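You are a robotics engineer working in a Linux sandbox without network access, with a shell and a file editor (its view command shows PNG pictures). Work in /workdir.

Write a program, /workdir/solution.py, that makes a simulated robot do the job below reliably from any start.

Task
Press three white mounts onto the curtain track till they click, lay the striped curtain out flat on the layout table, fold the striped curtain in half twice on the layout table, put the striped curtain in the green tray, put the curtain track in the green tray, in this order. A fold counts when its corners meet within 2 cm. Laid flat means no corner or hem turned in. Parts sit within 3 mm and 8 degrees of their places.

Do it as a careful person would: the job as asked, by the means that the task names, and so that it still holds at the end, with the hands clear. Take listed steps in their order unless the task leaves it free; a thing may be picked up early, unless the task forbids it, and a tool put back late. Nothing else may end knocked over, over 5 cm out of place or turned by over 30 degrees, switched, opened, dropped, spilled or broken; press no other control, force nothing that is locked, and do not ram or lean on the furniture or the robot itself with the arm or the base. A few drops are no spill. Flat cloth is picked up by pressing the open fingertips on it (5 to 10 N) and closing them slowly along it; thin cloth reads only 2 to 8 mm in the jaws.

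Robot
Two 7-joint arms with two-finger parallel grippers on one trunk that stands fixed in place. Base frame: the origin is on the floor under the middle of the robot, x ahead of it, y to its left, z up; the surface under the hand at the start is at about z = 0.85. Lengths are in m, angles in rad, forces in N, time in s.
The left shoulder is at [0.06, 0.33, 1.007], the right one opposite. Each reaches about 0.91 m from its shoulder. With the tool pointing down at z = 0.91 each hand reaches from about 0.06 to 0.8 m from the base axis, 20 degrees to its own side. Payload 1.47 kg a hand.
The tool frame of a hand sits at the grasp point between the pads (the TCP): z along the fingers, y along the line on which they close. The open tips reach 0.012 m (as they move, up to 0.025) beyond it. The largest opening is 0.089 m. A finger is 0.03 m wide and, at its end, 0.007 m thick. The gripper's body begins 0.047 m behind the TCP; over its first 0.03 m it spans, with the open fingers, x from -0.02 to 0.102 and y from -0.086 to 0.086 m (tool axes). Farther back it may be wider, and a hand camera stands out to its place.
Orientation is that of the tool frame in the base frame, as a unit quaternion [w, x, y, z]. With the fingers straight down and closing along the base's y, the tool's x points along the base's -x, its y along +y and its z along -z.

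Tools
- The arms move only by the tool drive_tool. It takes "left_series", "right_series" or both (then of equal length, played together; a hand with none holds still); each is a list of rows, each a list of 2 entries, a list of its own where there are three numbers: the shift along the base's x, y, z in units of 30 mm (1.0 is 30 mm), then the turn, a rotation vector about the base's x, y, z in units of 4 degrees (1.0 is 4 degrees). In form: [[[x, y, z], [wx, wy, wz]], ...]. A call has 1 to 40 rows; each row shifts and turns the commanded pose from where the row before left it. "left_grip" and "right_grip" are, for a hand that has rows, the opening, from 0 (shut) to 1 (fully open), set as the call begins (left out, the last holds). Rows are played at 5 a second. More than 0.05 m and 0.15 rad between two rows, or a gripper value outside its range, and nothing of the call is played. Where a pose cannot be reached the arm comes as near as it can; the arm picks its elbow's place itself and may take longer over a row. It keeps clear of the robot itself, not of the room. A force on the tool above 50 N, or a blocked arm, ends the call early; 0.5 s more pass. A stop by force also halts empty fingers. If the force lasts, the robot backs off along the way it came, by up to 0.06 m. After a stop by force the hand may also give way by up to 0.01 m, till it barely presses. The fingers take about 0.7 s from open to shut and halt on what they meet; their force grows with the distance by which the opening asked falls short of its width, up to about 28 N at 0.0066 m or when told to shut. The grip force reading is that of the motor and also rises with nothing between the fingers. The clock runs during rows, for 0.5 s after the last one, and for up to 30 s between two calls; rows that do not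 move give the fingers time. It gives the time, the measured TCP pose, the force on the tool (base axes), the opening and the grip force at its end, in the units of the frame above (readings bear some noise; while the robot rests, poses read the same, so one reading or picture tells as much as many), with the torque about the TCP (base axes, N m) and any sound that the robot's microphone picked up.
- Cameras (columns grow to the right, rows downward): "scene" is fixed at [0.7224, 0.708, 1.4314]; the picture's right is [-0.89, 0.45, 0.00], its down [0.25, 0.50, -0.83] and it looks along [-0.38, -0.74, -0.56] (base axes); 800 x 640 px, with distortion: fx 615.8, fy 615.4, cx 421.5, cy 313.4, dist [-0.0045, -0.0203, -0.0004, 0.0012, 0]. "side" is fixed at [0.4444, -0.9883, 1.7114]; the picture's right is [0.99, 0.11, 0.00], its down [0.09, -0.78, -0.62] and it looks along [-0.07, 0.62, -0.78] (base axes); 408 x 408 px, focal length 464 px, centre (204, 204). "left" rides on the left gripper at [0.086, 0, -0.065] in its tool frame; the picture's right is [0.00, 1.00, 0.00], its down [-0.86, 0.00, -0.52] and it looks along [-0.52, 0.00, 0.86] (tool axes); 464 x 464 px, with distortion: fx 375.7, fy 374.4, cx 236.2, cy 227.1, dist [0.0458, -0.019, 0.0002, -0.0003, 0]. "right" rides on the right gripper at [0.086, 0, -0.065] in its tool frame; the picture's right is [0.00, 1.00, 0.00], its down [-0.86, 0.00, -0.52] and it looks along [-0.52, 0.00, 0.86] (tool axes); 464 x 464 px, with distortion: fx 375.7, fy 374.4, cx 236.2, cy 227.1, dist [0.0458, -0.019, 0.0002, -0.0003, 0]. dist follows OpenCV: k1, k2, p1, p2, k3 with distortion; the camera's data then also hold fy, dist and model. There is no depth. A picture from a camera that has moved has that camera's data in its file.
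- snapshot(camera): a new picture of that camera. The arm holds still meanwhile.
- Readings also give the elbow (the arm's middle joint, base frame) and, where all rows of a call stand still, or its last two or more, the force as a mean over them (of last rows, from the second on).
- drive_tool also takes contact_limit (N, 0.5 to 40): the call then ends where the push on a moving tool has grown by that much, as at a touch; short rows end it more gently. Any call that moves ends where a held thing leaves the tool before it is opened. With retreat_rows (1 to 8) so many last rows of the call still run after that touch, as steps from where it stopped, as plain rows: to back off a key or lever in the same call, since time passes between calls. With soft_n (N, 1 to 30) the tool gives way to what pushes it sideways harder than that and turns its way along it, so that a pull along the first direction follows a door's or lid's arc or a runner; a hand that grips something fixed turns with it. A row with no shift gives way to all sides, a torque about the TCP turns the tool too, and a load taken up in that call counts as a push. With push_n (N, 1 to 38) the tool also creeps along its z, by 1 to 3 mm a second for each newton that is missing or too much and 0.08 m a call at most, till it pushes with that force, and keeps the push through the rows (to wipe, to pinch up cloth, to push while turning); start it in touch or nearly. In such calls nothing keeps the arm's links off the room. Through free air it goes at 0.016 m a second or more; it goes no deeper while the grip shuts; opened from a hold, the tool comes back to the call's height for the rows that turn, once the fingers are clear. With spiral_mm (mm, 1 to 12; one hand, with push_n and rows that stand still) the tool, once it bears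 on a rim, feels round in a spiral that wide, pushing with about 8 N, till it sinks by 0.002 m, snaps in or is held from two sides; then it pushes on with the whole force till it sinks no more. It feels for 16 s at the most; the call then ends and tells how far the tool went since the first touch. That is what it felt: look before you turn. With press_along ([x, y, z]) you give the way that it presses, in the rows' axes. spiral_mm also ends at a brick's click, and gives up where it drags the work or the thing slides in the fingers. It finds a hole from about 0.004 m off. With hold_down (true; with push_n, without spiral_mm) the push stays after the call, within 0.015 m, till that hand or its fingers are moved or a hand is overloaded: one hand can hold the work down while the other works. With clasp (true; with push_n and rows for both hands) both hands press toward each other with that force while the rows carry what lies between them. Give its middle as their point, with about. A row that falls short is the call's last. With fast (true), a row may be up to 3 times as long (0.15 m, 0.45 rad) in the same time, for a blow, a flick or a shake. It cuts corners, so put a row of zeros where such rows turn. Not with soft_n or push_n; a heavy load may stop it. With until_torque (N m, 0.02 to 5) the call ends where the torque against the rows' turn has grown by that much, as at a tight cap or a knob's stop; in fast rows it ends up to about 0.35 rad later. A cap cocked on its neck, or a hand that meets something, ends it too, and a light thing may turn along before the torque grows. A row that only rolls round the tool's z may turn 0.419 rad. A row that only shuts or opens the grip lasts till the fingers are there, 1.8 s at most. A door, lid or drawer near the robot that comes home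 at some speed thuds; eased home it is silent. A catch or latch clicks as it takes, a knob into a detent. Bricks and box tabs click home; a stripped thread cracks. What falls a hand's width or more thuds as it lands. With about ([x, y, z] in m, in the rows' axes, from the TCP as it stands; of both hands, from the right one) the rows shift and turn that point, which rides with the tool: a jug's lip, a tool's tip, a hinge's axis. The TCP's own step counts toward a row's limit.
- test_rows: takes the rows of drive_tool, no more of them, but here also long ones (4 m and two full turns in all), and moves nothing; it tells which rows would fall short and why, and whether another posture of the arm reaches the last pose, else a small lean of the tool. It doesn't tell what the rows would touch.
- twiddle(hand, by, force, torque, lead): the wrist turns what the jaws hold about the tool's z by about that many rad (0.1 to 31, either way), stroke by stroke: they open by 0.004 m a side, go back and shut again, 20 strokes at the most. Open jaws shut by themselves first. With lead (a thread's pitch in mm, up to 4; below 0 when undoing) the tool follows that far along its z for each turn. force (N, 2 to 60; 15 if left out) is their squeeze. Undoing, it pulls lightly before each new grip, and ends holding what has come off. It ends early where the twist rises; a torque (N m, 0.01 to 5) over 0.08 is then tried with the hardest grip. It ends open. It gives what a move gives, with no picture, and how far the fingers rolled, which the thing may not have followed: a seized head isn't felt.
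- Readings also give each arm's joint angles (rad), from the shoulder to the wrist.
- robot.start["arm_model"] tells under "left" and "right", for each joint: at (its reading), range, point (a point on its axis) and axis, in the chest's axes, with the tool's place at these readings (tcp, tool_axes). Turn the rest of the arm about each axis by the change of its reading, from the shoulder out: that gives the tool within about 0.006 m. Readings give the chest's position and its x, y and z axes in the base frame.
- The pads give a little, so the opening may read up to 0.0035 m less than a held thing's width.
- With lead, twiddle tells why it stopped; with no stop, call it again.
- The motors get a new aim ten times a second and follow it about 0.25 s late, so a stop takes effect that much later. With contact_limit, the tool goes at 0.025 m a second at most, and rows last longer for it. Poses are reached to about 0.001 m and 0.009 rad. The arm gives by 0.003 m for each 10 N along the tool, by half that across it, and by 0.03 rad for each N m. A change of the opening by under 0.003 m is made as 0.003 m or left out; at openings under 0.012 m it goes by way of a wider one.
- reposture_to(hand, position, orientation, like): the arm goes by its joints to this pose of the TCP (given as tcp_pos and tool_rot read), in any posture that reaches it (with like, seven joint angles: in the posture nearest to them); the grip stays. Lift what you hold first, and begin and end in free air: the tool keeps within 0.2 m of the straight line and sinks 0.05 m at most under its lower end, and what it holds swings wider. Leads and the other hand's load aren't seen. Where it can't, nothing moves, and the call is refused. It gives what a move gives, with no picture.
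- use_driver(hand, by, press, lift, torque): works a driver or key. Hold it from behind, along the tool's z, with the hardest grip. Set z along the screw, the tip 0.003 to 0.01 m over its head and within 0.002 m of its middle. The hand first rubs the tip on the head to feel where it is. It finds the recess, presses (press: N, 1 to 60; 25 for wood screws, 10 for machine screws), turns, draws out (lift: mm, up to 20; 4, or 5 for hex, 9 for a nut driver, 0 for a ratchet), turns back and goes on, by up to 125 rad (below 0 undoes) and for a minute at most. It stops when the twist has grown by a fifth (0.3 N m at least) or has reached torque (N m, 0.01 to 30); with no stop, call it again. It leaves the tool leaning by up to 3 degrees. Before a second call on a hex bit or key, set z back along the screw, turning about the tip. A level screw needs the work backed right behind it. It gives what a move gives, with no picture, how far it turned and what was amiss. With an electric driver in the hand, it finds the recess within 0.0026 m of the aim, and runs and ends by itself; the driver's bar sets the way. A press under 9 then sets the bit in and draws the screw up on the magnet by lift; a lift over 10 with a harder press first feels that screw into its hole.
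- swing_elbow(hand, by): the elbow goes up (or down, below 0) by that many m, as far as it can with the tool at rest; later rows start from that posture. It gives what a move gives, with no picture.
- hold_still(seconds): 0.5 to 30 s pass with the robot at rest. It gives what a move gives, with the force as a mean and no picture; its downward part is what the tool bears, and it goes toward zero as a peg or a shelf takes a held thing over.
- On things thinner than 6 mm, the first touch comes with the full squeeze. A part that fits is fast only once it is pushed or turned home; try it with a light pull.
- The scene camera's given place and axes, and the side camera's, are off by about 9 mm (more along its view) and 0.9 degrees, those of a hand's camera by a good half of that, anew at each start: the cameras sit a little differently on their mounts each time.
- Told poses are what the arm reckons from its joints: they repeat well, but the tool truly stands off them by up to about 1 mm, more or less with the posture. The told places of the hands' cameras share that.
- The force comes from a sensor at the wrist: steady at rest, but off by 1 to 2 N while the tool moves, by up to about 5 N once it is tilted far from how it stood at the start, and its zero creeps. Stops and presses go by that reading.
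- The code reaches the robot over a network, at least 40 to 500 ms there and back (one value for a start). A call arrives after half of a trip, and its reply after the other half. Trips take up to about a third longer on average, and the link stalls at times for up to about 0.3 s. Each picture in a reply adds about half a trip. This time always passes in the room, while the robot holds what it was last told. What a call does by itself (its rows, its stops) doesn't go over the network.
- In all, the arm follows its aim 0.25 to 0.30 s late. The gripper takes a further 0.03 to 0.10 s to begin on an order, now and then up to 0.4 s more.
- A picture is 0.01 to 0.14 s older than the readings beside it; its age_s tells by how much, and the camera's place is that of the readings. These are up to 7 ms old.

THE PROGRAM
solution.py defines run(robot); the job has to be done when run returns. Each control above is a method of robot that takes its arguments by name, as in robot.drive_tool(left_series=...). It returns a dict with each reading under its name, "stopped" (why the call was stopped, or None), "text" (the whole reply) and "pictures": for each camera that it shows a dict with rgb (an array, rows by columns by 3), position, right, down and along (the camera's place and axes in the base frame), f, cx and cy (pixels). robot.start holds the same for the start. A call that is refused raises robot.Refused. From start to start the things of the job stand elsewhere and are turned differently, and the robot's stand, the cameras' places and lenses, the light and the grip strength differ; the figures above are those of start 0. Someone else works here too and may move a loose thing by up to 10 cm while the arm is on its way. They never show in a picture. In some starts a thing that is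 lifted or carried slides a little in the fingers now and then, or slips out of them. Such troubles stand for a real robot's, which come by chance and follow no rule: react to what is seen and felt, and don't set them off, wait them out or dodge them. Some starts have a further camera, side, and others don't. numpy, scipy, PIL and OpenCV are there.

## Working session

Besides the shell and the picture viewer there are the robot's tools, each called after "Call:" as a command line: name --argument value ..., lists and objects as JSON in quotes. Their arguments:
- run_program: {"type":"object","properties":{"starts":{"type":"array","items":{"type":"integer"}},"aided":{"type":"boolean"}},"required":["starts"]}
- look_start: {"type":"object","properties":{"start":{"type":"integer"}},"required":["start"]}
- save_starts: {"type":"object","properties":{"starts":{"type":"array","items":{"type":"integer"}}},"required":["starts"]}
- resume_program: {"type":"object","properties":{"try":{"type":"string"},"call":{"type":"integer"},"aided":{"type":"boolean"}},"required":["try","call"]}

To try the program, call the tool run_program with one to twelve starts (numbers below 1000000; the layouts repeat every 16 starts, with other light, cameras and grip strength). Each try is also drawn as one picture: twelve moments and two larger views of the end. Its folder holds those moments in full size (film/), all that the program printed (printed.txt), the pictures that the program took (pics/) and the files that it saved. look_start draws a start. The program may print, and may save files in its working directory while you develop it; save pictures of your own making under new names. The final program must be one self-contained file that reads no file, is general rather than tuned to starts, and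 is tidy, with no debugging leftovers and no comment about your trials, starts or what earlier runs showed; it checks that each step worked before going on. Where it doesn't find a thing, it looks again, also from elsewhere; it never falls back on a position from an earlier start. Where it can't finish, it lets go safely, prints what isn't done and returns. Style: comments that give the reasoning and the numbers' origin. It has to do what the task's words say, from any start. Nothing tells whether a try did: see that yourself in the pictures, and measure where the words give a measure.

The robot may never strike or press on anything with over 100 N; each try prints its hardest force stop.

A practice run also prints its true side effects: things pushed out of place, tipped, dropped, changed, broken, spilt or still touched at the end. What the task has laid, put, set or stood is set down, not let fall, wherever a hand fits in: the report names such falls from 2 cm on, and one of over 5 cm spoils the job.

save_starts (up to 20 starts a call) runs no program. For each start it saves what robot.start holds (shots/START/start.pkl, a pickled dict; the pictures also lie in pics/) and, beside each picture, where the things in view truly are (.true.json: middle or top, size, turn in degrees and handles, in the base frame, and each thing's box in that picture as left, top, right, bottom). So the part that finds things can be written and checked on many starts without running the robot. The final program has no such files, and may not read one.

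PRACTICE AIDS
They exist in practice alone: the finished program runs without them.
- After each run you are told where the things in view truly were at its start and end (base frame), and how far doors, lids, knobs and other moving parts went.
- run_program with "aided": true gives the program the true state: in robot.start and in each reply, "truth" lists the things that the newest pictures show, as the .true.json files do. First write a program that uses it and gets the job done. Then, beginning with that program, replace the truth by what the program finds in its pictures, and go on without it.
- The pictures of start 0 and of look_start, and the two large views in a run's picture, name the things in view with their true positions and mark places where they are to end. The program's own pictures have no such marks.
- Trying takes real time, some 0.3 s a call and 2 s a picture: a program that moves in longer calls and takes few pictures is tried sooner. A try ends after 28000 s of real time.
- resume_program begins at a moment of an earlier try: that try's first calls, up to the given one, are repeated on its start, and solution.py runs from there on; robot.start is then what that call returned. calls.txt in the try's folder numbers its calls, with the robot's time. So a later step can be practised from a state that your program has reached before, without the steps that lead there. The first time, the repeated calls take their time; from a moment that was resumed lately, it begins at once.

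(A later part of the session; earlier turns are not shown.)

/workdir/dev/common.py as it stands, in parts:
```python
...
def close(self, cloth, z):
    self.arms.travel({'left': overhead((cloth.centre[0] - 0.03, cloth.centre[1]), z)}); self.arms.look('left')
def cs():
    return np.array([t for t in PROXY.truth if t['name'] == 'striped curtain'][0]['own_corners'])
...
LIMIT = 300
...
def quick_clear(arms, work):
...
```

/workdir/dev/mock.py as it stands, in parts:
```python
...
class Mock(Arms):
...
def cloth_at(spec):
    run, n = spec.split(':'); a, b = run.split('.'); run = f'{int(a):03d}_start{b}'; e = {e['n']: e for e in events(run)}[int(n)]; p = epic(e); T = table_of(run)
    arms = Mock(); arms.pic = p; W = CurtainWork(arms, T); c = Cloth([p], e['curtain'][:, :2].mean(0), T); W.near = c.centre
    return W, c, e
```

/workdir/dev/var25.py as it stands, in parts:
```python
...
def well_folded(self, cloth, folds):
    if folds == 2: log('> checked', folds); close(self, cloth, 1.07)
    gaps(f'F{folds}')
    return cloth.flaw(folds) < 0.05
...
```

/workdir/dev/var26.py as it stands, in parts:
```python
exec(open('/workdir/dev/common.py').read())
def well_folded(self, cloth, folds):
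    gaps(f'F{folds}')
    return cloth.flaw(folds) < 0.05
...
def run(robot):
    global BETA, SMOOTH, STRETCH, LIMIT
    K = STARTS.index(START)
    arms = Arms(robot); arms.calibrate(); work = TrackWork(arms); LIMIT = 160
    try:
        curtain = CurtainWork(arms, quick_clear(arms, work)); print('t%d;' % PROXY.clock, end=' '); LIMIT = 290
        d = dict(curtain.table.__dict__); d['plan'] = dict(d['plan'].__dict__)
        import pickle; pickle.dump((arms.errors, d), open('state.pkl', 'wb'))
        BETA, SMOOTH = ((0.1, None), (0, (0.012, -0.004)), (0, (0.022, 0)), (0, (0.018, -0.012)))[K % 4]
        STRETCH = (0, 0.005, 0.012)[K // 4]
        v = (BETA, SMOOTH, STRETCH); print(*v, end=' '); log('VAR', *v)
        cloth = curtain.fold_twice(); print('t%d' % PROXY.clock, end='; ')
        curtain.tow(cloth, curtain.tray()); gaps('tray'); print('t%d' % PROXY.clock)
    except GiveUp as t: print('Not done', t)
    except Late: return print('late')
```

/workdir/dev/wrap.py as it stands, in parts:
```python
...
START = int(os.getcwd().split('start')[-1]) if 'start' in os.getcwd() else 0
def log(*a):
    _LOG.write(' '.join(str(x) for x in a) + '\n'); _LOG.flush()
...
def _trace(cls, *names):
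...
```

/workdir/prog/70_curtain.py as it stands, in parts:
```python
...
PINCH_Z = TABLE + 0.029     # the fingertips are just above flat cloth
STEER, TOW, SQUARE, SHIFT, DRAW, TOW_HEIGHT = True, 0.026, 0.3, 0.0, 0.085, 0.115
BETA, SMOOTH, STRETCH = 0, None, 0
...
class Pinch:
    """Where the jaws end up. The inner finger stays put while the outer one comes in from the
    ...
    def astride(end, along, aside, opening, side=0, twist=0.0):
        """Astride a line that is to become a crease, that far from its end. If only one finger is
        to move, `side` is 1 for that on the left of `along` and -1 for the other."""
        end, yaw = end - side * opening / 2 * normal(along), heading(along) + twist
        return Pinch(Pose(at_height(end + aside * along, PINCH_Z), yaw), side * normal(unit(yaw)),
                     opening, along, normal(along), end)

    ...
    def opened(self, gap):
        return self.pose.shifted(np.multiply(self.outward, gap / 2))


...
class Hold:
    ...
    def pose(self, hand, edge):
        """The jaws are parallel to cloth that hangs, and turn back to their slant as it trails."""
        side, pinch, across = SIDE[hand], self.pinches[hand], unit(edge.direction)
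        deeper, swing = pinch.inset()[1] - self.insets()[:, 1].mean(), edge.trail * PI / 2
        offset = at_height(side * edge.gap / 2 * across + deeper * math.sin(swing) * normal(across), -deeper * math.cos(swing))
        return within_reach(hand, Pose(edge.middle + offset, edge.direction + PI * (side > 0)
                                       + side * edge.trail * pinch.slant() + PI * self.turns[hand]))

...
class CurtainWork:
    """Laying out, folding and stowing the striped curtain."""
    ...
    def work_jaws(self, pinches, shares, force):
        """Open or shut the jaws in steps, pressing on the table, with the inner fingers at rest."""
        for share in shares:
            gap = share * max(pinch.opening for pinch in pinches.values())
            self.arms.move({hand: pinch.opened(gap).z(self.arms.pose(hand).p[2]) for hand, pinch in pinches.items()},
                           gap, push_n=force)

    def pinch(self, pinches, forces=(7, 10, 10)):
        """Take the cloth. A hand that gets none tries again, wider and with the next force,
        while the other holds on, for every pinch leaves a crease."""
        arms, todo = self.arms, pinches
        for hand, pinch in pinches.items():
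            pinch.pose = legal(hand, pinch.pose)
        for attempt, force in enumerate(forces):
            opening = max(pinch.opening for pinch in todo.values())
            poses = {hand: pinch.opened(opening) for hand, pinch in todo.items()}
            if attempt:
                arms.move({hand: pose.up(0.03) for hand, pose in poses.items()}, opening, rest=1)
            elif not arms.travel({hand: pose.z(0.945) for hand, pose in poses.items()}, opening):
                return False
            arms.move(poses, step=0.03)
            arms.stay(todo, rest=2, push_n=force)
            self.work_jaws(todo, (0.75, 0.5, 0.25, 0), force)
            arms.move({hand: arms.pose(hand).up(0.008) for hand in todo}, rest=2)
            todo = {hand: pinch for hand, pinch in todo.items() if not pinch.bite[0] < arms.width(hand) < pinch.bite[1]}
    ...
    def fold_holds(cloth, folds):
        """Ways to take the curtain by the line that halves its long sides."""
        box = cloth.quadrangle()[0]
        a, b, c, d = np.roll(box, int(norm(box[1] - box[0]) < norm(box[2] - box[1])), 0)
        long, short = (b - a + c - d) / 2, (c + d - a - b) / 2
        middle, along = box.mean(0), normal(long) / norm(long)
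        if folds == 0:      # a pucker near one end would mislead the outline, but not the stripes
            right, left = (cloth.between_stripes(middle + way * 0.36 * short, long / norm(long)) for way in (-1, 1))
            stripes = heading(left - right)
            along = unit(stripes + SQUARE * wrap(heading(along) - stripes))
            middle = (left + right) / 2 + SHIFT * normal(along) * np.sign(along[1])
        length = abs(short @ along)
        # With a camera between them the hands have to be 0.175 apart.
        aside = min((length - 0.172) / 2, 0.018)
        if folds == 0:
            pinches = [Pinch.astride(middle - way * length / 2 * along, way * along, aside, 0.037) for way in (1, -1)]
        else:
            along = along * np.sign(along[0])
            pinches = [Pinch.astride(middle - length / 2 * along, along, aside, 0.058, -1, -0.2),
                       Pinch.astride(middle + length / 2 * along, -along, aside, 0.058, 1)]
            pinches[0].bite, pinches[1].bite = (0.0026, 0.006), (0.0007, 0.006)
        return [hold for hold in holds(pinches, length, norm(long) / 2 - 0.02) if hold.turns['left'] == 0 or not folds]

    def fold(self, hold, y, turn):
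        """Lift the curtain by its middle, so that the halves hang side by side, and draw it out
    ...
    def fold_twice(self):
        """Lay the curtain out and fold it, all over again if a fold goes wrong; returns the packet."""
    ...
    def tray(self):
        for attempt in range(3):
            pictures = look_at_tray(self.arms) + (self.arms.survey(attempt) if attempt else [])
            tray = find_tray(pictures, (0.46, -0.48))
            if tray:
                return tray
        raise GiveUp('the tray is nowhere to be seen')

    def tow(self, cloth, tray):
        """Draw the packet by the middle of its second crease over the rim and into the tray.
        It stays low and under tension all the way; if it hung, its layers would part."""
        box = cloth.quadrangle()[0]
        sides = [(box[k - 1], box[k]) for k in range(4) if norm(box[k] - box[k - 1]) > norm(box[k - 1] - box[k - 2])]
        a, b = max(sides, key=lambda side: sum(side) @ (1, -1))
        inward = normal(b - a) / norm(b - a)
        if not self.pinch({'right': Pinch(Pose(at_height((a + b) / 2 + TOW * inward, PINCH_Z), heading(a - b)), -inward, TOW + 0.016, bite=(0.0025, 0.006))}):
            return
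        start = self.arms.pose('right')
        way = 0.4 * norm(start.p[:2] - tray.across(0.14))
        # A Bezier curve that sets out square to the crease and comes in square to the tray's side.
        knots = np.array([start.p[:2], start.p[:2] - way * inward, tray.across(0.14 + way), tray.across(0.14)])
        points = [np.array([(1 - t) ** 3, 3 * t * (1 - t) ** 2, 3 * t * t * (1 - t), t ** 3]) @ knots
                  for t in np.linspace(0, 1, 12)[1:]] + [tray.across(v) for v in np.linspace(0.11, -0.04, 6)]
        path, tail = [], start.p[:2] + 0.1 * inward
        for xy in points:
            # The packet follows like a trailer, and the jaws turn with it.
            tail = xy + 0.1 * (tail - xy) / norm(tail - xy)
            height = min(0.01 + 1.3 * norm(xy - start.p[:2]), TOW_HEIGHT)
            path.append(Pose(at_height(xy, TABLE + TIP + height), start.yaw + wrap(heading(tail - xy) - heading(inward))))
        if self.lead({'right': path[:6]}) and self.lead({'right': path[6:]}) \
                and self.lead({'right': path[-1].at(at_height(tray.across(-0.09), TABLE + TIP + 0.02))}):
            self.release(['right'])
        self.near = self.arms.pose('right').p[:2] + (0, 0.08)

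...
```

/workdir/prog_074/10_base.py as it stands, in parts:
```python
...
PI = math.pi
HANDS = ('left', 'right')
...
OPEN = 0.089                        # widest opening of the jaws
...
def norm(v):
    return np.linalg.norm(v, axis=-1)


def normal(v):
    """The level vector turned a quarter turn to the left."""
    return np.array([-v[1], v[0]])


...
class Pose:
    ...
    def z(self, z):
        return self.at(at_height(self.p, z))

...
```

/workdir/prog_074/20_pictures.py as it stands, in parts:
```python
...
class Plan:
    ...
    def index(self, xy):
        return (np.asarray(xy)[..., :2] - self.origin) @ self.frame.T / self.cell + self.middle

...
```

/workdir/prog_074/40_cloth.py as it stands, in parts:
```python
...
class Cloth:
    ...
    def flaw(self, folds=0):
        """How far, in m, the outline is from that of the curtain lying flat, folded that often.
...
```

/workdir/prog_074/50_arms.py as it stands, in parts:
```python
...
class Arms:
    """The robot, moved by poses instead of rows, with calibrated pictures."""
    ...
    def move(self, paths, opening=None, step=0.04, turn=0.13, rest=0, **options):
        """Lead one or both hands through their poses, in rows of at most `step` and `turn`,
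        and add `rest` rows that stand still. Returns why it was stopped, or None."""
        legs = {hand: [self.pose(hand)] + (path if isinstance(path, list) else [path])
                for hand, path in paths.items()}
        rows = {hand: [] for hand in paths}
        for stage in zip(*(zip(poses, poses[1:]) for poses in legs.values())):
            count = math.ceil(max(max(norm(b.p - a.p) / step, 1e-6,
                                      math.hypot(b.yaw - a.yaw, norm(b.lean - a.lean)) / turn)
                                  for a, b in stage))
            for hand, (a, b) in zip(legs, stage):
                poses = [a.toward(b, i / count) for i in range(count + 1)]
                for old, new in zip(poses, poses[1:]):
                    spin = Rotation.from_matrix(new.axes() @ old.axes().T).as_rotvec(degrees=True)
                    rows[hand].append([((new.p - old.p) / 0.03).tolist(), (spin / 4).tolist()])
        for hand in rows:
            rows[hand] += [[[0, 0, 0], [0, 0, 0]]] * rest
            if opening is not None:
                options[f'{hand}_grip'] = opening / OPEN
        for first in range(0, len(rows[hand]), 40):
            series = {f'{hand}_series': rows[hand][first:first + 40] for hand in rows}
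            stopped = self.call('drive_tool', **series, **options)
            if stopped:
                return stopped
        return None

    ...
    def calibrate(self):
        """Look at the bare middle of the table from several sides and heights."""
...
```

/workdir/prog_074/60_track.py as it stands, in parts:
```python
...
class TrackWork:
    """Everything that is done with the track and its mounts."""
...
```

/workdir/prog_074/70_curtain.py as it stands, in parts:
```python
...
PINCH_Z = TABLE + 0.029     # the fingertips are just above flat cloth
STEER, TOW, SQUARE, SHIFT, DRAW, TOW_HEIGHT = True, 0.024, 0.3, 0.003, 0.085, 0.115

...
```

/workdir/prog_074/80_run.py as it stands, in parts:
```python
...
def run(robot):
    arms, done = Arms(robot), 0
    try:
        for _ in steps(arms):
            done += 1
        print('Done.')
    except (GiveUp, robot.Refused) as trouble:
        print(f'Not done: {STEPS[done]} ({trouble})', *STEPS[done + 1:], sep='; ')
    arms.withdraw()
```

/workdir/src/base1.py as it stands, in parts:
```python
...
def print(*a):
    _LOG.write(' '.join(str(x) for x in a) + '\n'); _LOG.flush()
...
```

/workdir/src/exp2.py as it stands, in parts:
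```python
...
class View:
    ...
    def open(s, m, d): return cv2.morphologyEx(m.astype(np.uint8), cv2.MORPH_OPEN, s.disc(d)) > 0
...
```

```bash
cd /workdir/dev; cat > f9.py <<'EOF'
# F2: lengths outside the near jaws on the table (after the pinch) and hanging
import sys, re, ast, glob, numpy as np
np.set_printoptions(legacy='1.25')
I = lambda v: ' '.join('%4d' % round(x) for x in v)
for run in sys.argv[1:]:
  for f in sorted(glob.glob(f'/workdir/runs/{run}_start*/log.txt')):
    var = ([l.strip()[4:] for l in open(f) if l.startswith('VAR')] + [''])[0]
    on = False; rec = []
    for l in open(f):
        if l.startswith('> fold '): on = True; rec.append(dict(first=None, hang=None, tab=None, down=None))
        elif l.startswith('> look'): on = False
        if not on: continue
        r = rec[-1]
        if l.startswith('['): cur = {h: (np.array(ast.literal_eval(p)) * 1000, round(float(w) * 1000, 1)) for h, p, w in re.findall(r'\| ([lr]) (\[[^\]]*\]) F\[[^\]]*\] w([\d.]+)', l)}; line = l
        if l.startswith('   T curtain'):
            c = np.array(ast.literal_eval(l[l.index('[['):l.index(']]') + 2])) * 1000
            if r['first'] is None: r['first'] = c
            if len(cur) == 2 and all(w < 12 for _, w in cur.values()) and max(p[2] for p, _ in cur.values()) < 892 and r['hang'] is None: r['tab'] = c, dict(cur)
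            if c[:, 2].max() < 850 and c[:, 2].min() < 835: r['hang'] = c, dict(cur)
            r['last'] = c
    for r in rec:
        c0 = r['first']
        if r['hang'] is None or r['tab'] is None or np.linalg.norm(c0[0] - c0[1]) > 60 or np.linalg.norm(c0[0] - c0[3]) < 200: continue
        o = [1, 0, 3, 2] if c0[0, 1] > 0 else [3, 2, 1, 0]
        c, h = r['tab']; y = h['r'][0][1]; ch, hh = r['hang']
        if 'r' not in hh: continue
        tab = abs(c[o, 1] - y); hang = hh['r'][0][2] - 25 - ch[o, 2]
        print(f.split('/')[-2].replace('_start', '.'), var[:22].ljust(22), 'flat', I(abs(c0[o, 1] - (y - 29))), '| tab', I(tab), '| hang', I(hang), '| gain', I(hang - tab), '| lat', I(ch[o, 1] - hh['r'][0][1]), 'w', hh['r'][1])
EOF
python3 f9.py 066 067 069 074 075
```

```text
066.14 0.038 -0.3 0           flat  165  179  154  163 | tab  139  152  133  132 | hang  147  158  133  134 | gain    8    6    0    2 | lat  -13  -15  -17  -28 w 2.9
066.17 0.038 -0.3 0.005       flat  170  181  148  159 | tab  141  156  136  134 | hang  150  166  138  136 | gain   10   11    2    2 | lat  -13   -7   -9  -23 w 3.3
066.18 0.058 -0.2 0.005       flat  165  177  156  164 | tab  132  145  136  137 | hang  134  150  139  138 | gain    2    5    3    1 | lat  -20  -11  -14  -16 w 3.0
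066.20 0.038 -0.3 0           flat  164  177  155  163 | tab  140  153  136  116 | hang  150  166  138  118 | gain   10   13    2    2 | lat  -10   -5  -19  -30 w 2.7
066.22 0.038 0 0.005          flat  165  180  152  164 | tab  141  157  122  118 | hang  151  168  125  123 | gain   10   11    3    5 | lat   10   20  -12  -16 w 3.2
066.25 0.058 -0.2 0.005       flat  166  176  156  163 | tab  136  148  134  136 | hang  126  151  138  134 | gain  -10    3    4   -2 | lat  -40  -27  -17   -9 w 2.8
066.7 0.038 -0.3 0.005       flat  170  184  146  159 | tab  134  149  126  130 | hang  133  148  151  134 | gain   -1   -1   25    4 | lat  -28  -26  -12  -28 w 2.8
067.32 0.058 (-0.2, 0) 1      flat  157  172  163  171 | tab  130  145  151  149 | hang  138  154  155  152 | gain    8    9    3    2 | lat   -5    0    5    3 w 3.1
067.34 0.068 (-0.2, 0.2) 1    flat  159  162  171  171 | tab  132  135  140  137 | hang  137  150  129  132 | gain    5   15  -11   -5 | lat  -15   -4   -5  -16 w 2.7
067.36 0.058 (-0.2, 0) 1      flat  161  171  158  170 | tab  132  141  148  152 | hang  136  151  152  151 | gain    4   10    4   -1 | lat  -12   -4    2   -2 w 2.9
067.38 0.068 (-0.2, 0.2) 1    flat  154  167  163  179 | tab  132  144  143  154 | hang  136  151  152  154 | gain    4    7    8   -1 | lat   -6    5    8    0 w 2.7
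067.41 0.05 (-0.2, 0.2) 1     flat  162  174  158  170 | tab  131  145  152  155 | hang  137  152  154  136 | gain    6    7    3  -18 | lat  -20  -15   -2   32 w 3.2
067.42 0.068 (-0.2, 0.2) 1    flat  155  169  166  174 | tab  132  147  142  141 | hang  135  154  152  138 | gain    3    7   10   -3 | lat  -14   -6    0    0 w 2.8
067.43 0.058 (-0.25, 0.25) 0  flat  188  199  127  141 | tab  128  141  146  152 | hang  133  149  154  152 | gain    6    9    8    0 | lat  -13   -3    1    5 w 3.2
069.45                        flat  156  167  168  173 | tab  127  138  151  151 | hang  132  151  155  153 | gain    5   13    4    2 | lat  -10    2    0   -2 w 2.7
069.46                        flat  154  164  170  172 | tab  128  138  150  148 | hang  134  149  154  150 | gain    7   12    4    2 | lat   -9   -3  -10  -15 w 3.2
069.48                        flat  164  167  166  167 | tab  135  138  151  145 | hang  138  150  153  147 | gain    4   13    2    2 | lat   -1   16   19   18 w 2.9
069.49                        flat  157  168  167  169 | tab  130  140  152  150 | hang  136  153  156  150 | gain    6   13    3   -1 | lat  -11   -3   -1   14 w 3.2
069.50                        flat  159  170  163  167 | tab  131  141  150  148 | hang  137  151  156  152 | gain    6   10    6    4 | lat  -11   -4   -3    4 w 3.2
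069.51                        flat  166  167  165  167 | tab  135  136  147  139 | hang  137  152  151  138 | gain    2   16    4   -1 | lat  -16   -2    2  -12 w 2.7
069.52                        flat  158  170  163  169 | tab  130  141  152  152 | hang  134  152  156  152 | gain    4   11    4    0 | lat  -20  -11    2    3 w 3.1
069.54                        flat  154  165  142  141 | tab  118  133  148  147 | hang  126  140  152  150 | gain    8    8    3    2 | lat  -12   -3   18   23 w 3.1
069.55                        flat  155  168  166  172 | tab  126  138  153  151 | hang  133  150  155  151 | gain    7   12    2    0 | lat  -11    4    2   -3 w 2.9
074.56 1 0.085 0 0.003 0.1    flat  158  171  166  170 | tab  130  142  150  149 | hang  135  154  156  152 | gain    5   12    6    3 | lat  -12   -5   -1   -3 w 3.1
074.58 0 0.085 0 0.003 0.1    flat  159  167  167  169 | tab  131  138  150  148 | hang  135  152  156  150 | gain    3   13    6    2 | lat  -12   -4   -2   -4 w 2.9
074.59 1 0.085 0.3 0 0.1      flat  157  169  165  172 | tab  129  140  152  152 | hang  135  152  155  153 | gain    6   12    3    1 | lat  -11   -3    1   -1 w 3.1
074.60 1 0.06 0.3 0 0.1       flat  158  172  164  172 | tab  132  144  150  150 | hang  136  153  155  152 | gain    4    9    5    2 | lat  -12   -4    0   -3 w 2.8
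074.61 0 0.085 0.3 0 0.1      flat  155  168  165  171 | tab  128  141  153  151 | hang  136  151  154  153 | gain    8   10    1    2 | lat  -11   -1   -9  -12 w 3.1
074.63 1 0.06 0 0.003 0.125   flat  162  168  166  166 | tab  129  137  143  141 | hang  134  152  150  139 | gain    5   15    7   -2 | lat   -3   -2   -4  -10 w 3.2
074.64 0 0.085 0 0.003 0.125  flat  157  169  165  171 | tab  129  141  151  151 | hang  136  151  154  152 | gain    7   10    3    1 | lat  -10   -2    0    0 w 3.2
075.36 0 (0.022, 0) 0.012     flat  165  172  163  167 | tab  131  140  146  141 | hang  136  153  154  137 | gain    5   13    9   -3 | lat  -15   -6    1   -9 w 2.9
075.38 0 (0.018, -0.012) 0.01 flat  154  169  166  167 | tab  132  145  149  150 | hang  136  153  154  151 | gain    4    8    6    2 | lat   -4    1    5    9 w 2.7
075.56 0.1 None 0             flat  159  166  167  169 | tab  131  137  149  148 | hang  134  151  154  150 | gain    3   14    5    2 | lat  -11   -1    0    0 w 2.7
075.58 0 (0.012, -0.004) 0    flat  153  164  165  166 | tab  118  132  152  151 | hang  126  145  155  150 | gain    8   13    3   -1 | lat  -17   -7    2    1 w 3.3
075.61 0.1 None 0.005         flat  156  164  169  171 | tab  129  136  150  150 | hang  135  151  155  153 | gain    6   15    5    3 | lat   -7    3    8    0 w 2.8
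075.63 0 (0.022, 0) 0.005     flat  162  171  166  169 | tab  132  142  151  152 | hang  137  155  155  152 | gain    4   12    4    0 | lat  -11   -1    8    4 w 2.9
075.66 0 (0.012, -0.004) 0.01 flat  157  165  164  166 | tab  132  140  147  150 | hang  137  151  155  151 | gain    5   11    8    1 | lat   -7    3    6   13 w 2.9
```

```bash
cd /workdir/dev; python3 w1.py 075 | cut -c1-150
```

```text
075_start36
    hand [379,-148,945] w41.6 F [0,0,0] c0 [287,25,855] [-5,-13,1] [-6,-18,-4] [6,2,-2]
    hand [379,-132,877] w10.1 F [0,-2,7] c0 [288,24,855] [-6,-16,1] [-6,-18,-4] [5,2,-2]
    hand [380,-127,876] w2.9 F [-1,-2,6] c0 [288,24,855] [-6,-18,1] [-6,-18,-4] [5,2,-2]
075_start38
    hand [334,-145,946] w42.5 F [0,0,1] c0 [240,26,856] [-3,-14,-1] [0,-5,-3] [2,1,-2]
    hand [334,-128,877] w11.2 F [-1,-2,10] c0 [241,25,856] [-4,-16,-1] [-1,-6,-3] [2,1,-2]
    hand [335,-122,877] w2.0 F [-1,-2,6] c0 [244,32,856] [-4,-18,-1] [-1,-6,-3] [2,1,-2]
075_start56
    hand [387,-144,946] w41.7 F [0,0,0] c0 [299,25,853] [-8,-12,6] [-7,-4,-1] [-1,3,-2]
    hand [387,-127,877] w9.0 F [0,-1,7] c0 [299,23,853] [-8,-13,6] [-8,-4,-1] [-1,4,-2]
    hand [414,-187,974] w2.7 F [0,0,0] c0 [310,-114,853] [-4,-17,6] [-7,-6,-2] [-2,3,-2]
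    hand [436,-420,990] w2.7 F [0,0,0] c0 [354,-326,857] [-5,-22,3] [-4,-1,-2] [0,1,-1]
    hand [435,-470,895] w2.7 F [0,0,0] c0 [354,-318,858] [-8,-18,4] [-4,0,-3] [-1,1,-2]
075_start58
    hand [438,-146,945] w41.6 F [0,0,0] c0 [341,18,854] [-9,-16,-3] [-4,-2,-3] [6,8,-3]
    hand [438,-130,877] w9.7 F [-1,-2,7] c0 [340,14,854] [-9,-17,-3] [-3,-1,-3] [6,9,-3]
    hand [463,-242,990] w2.9 F [0,0,0] c0 [374,-174,855] [-3,-21,-4] [-4,-2,-4] [4,12,-3]
    hand [483,-521,990] w2.9 F [0,1,0] c0 [405,-431,858] [-7,-23,-3] [1,9,-3] [5,10,-2]
    hand [484,-572,895] w2.9 F [0,0,0] c0 [404,-417,859] [-11,-19,-4] [3,8,-4] [7,9,-3]
075_start59
    hand [433,-142,945] w42.5 F [0,0,0] c0 [346,25,851] [-11,-11,7] [-6,-7,0] [4,5,1]
    hand [435,-132,877] w21.1 F [2,0,6] c0 [346,25,851] [-11,-13,8] [-6,-7,0] [4,4,1]
    hand [435,-128,877] w10.1 F [1,-2,8] c0 [346,24,851] [-11,-13,8] [-6,-7,0] [4,4,1]
075_start60
    hand [342,-142,945] w42.3 F [-1,0,0] c0 [250,28,861] [-9,-15,2] [-2,-3,-10] [-1,4,-8]
    hand [342,-125,877] w11.5 F [0,-2,9] c0 [251,26,861] [-10,-14,2] [-3,-2,-10] [-1,5,-9]
    hand [343,-127,877] w14.0 F [0,2,6] c0 [248,27,861] [-8,-15,3] [-2,-2,-9] [-1,5,-8]
075_start61
    hand [384,-144,944] w41.8 F [0,0,0] c0 [300,24,855] [-9,-13,-3] [-5,-3,-4] [5,4,-4]
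    hand [386,-129,877] w10.9 F [0,-2,7] c0 [300,20,855] [-10,-13,-3] [-5,-2,-4] [5,5,-4]
    hand [434,-570,894] w3.1 F [0,0,0] c0 [345,-437,859] [-6,-15,-3] [-3,6,-4] [6,5,-3]
075_start62
    hand [432,-143,945] w41.6 F [0,0,0] c0 [341,26,861] [-7,-11,-6] [2,-2,-10] [2,6,-9]
    hand [432,-128,877] w10.5 F [1,-2,9] c0 [342,23,861] [-7,-11,-6] [2,-2,-10] [1,7,-9]
    hand [460,-214,991] w2.7 F [1,0,0] c0 [344,-179,861] [1,-13,-2] [2,-1,-10] [-1,7,-10]
    hand [483,-472,990] w2.7 F [1,0,0] c0 [380,-397,866] [-2,-11,-5] [3,4,-11] [3,7,-9]
    hand [484,-522,895] w2.7 F [1,0,0] c0 [381,-398,866] [-3,-11,-6] [1,5,-10] [2,8,-9]
075_start63
    hand [389,-142,945] w42.4 F [0,0,0] c0 [296,27,853] [-8,-16,4] [2,-6,-2] [7,-2,-2]
    hand [389,-128,878] w9.7 F [1,-2,7] c0 [296,23,853] [-7,-16,4] [3,-6,-2] [7,-2,-2]
    hand [414,-186,974] w2.9 F [0,0,0] c0 [301,-109,853] [1,-21,5] [3,-4,-2] [7,1,-2]
    hand [437,-420,990] w2.9 F [0,0,0] c0 [339,-333,857] [-1,-17,5] [3,1,-2] [7,2,-2]
    hand [436,-469,895] w2.9 F [0,0,1] c0 [340,-331,858] [-2,-17,4] [2,-1,-3] [7,1,-3]
075_start64
075_start65
    hand [389,-143,945] w42.1 F [0,0,0] c0 [298,27,853] [-9,-19,-2] [0,-2,-2] [3,3,-2]
    hand [389,-127,877] w10.1 F [1,-1,7] c0 [298,23,854] [-9,-19,-3] [1,-2,-3] [4,3,-3]
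    hand [414,-212,990] w2.7 F [0,0,0] c0 [307,-156,853] [-1,-22,1] [1,-2,-2] [3,4,-2]
    hand [436,-470,989] w2.7 F [0,0,0] c0 [341,-390,858] [-5,-21,-1] [1,0,-3] [4,3,-3]
075_start66
    hand [336,-143,945] w42.1 F [0,0,0] c0 [241,22,854] [-7,-12,-1] [4,-2,-3] [2,5,-2]
    hand [337,-143,875] w42.1 F [-2,0,5] c0 [241,22,853] [-6,-12,0] [4,-2,-2] [2,4,0]
    hand [337,-128,877] w10.9 F [0,-3,9] c0 [239,19,854] [-6,-12,-2] [5,-2,-3] [3,5,-2]
    hand [335,-145,903] w42.1 F [1,0,0] c0 [239,19,853] [-6,-13,0] [5,-2,-2] [3,5,0]
    hand [338,-118,877] w9.6 F [0,-3,11] c0 [241,20,853] [-6,-13,0] [4,-2,-2] [2,5,0]
```

```bash
cd /workdir; python3 - <<'EOF'
p = 'prog/50_arms.py'; s = open(p).read()
s = s.replace("options[f'{hand}_grip'] = opening / OPEN", "options[f'{hand}_grip'] = (opening[hand] if isinstance(opening, dict) else opening) / OPEN")
open(p, 'w').write(s)
p = 'prog/70_curtain.py'; s = open(p).read()
s = s.replace("""            gap = share * max(pinch.opening for pinch in pinches.values())
            self.arms.move({hand: pinch.opened(gap).z(self.arms.pose(hand).p[2]) for hand, pinch in pinches.items()},
                           gap, push_n=force)
""", """            gaps = {hand: share * pinch.opening for hand, pinch in pinches.items()}
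            self.arms.move({hand: pinch.opened(gaps[hand]).z(self.arms.pose(hand).p[2]) for hand, pinch in pinches.items()},
                           gaps, push_n=force)
""")
s = s.replace("""            opening = max(pinch.opening for pinch in todo.values())
            poses = {hand: pinch.opened(opening) for hand, pinch in todo.items()}
""", """            opening = {hand: pinches[hand].opening if hand in pinches else OPEN for hand in HANDS}
            poses = {hand: pinch.opened(pinch.opening) for hand, pinch in todo.items()}
""")
s = s.replace("True, 0.026, 0.3", "True, 0.024, 0.3").replace("bite=(0.0025, 0.006)", "bite=(0.0007, 0.006)")
s = s.replace("""            pinches = [Pinch.astride(middle - length / 2 * along, along, aside, 0.058, -1, -0.2),
                       Pinch.astride(middle + length / 2 * along, -along, aside, 0.058, 1)]
""", """            near = middle - length / 2 * along
            near = near + normal(along) * ((top_corner() - near) @ normal(along) - STATIC - NEAR_OPEN / 2)
            pinches = [Pinch.astride(near, along, aside, NEAR_OPEN, -1, -0.2),
                       Pinch.astride(middle + length / 2 * along, -along, aside, FAR_OPEN, 1)]
""")
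open(p, 'w').write(s)
EOF
cat > dev/var27.py <<'EOF'
exec(open('/workdir/dev/common.py').read())
def well_folded(self, cloth, folds):
    if folds == 2: log('> checked', folds); close(self, cloth, 1.07)
    gaps(f'F{folds}')
    return cloth.flaw(folds) < 0.05
CurtainWork.well_folded = well_folded
_trace(CurtainWork, 'smooth')
_smooth = CurtainWork.smooth
def smooth(self, cloth):
    global TOP
    c = cs(); TOP = max(np.argsort(c[:, 0])[:2], key=lambda i: c[i, 1]); _smooth(self, cloth)
CurtainWork.smooth = smooth
def top_corner(): return cs()[TOP, :2]
STARTS = [56, 58, 61, 62, 63, 65, 66, 36, 40, 45, 46, 49]
def run(robot):
    global BETA, SMOOTH, STATIC, NEAR_OPEN, FAR_OPEN, LIMIT
    K = STARTS.index(START)
    arms = Arms(robot); arms.calibrate(); work = TrackWork(arms); LIMIT = 130
    try:
        curtain = CurtainWork(arms, quick_clear(arms, work)); print('t%d;' % PROXY.clock, end=' '); LIMIT = 300
        d = dict(curtain.table.__dict__); d['plan'] = dict(d['plan'].__dict__)
        import pickle; pickle.dump((arms.errors, d), open('state.pkl', 'wb'))
        BETA, SMOOTH = 0.1, ((0.028, 0.01), (0.04, 0.022))[K % 2]
        STATIC, NEAR_OPEN = ((0.141, 0.046), (0.144, 0.046), (0.141, 0.05))[K % 3]
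        FAR_OPEN = (0.058, 0.047)[K // 6]
        v = (SMOOTH[0], STATIC, NEAR_OPEN, FAR_OPEN); print(*v, end=' '); log('VAR', *v)
        cloth = curtain.fold_twice(); print('t%d' % PROXY.clock, end='; ')
        curtain.tow(cloth, curtain.tray()); gaps('tray'); print('t%d' % PROXY.clock)
    except GiveUp as t: print('Not done', t)
    except Late: return print('late')
EOF
dev/build.sh dev/var27.py; cd dev; cat > t48.py <<'EOF'
from mock import *
W, c, e = cloth_at('69.50:182'); W.arms.width = lambda h: 0.003
g = W.smooth.__globals__; g.update(STATIC=0.141, NEAR_OPEN=0.046, FAR_OPEN=0.058, top_corner=lambda: e['curtain'][1, :2]); print(e['curtain'])
_m = Mock.move
Mock.move = lambda s, paths, opening=None, **k: (print(opening), _m(s, paths, None, **k))[1]
W.fold(min(W.fold_holds(c, 1), key=lambda h: h.cost), 0.12, PI / 2)
EOF
python3 t48.py | cut -c1-200 | head -32; python3 ls.py 075_start36 -c | sed -n 50,400p | grep -v "^ " | cut -c1-120 | awk 'NR%1==0' | tail -90
```

```text
[[ 0.233  0.17   0.855]
 [ 0.23   0.159  0.852]
 [ 0.229 -0.167  0.851]
 [ 0.224 -0.163  0.851]]
{'left': 0.058, 'right': 0.046}
 l [347, 360, 1073] yaw 3.14 room 3.04 0.271 r [312, -361, 1073] yaw -3.18 room 3.06 0.289 
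 l [381, 179, 1019] yaw 3.13 room 2.71 0.268 r [275, -183, 1019] yaw -3.27 room 2.41 0.331 
 l [416, -1, 965] yaw 3.13 room 2.41 0.191 r [239, -5, 965] yaw -3.36 room 1.86 0.290 
None
 l [416, -1, 945] yaw 3.13 room 2.41 0.199 r [239, -5, 945] yaw -3.36 room 1.86 0.301 
None
 l [416, -1, 879] yaw 3.13 room 2.41 0.222 r [239, -5, 879] yaw -3.36 room 1.86 0.331 
None
{'left': 0.043500000000000004, 'right': 0.0345}
 l [416, 6, 879] yaw 3.13 room 2.42 0.227 r [240, 1, 879] yaw -3.36 room 1.86 0.326 
{'left': 0.029, 'right': 0.023}
 l [416, 14, 879] yaw 3.13 room 2.43 0.232 r [241, 7, 879] yaw -3.36 room 1.85 0.320 
{'left': 0.0145, 'right': 0.0115}
 l [416, 21, 879] yaw 3.13 room 2.44 0.236 r [243, 12, 879] yaw -3.36 room 1.85 0.315 
{'left': 0.0, 'right': 0.0}
 l [416, 28, 879] yaw 3.13 room 2.45 0.241 r [244, 18, 879] yaw -3.36 room 1.84 0.310 
None
 l [416, 28, 887] yaw 3.13 room 2.45 0.238 r [244, 18, 887] yaw -3.36 room 1.84 0.307 
None
 l [416, 28, 1053] yaw 3.13 room 2.45 0.161 r [244, 18, 1053] yaw -3.36 room 1.84 0.217 
 l [135, 206, 1053] yaw 4.71 room 0.54 0.348 r [135, 34, 1053] yaw -1.57 room 2.94 0.233 
None
 l [135, 206, 1053] yaw 4.71 room 0.54 0.348 r [135, 34, 1053] yaw -1.57 room 2.94 0.233 
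 l [135, 206, 983] yaw 4.71 room 0.54 0.416 r [135, 34, 983] yaw -1.57 room 2.94 0.279 
None
 l [185, 206, 983] yaw 4.71 room 0.79 0.405 r [185, 34, 983] yaw -1.57 room 2.81 0.268 
 l [254, 197, 968] yaw 4.45 room 1.23 0.387 r [209, 31, 968] yaw -1.83 room 3.01 0.272 
```

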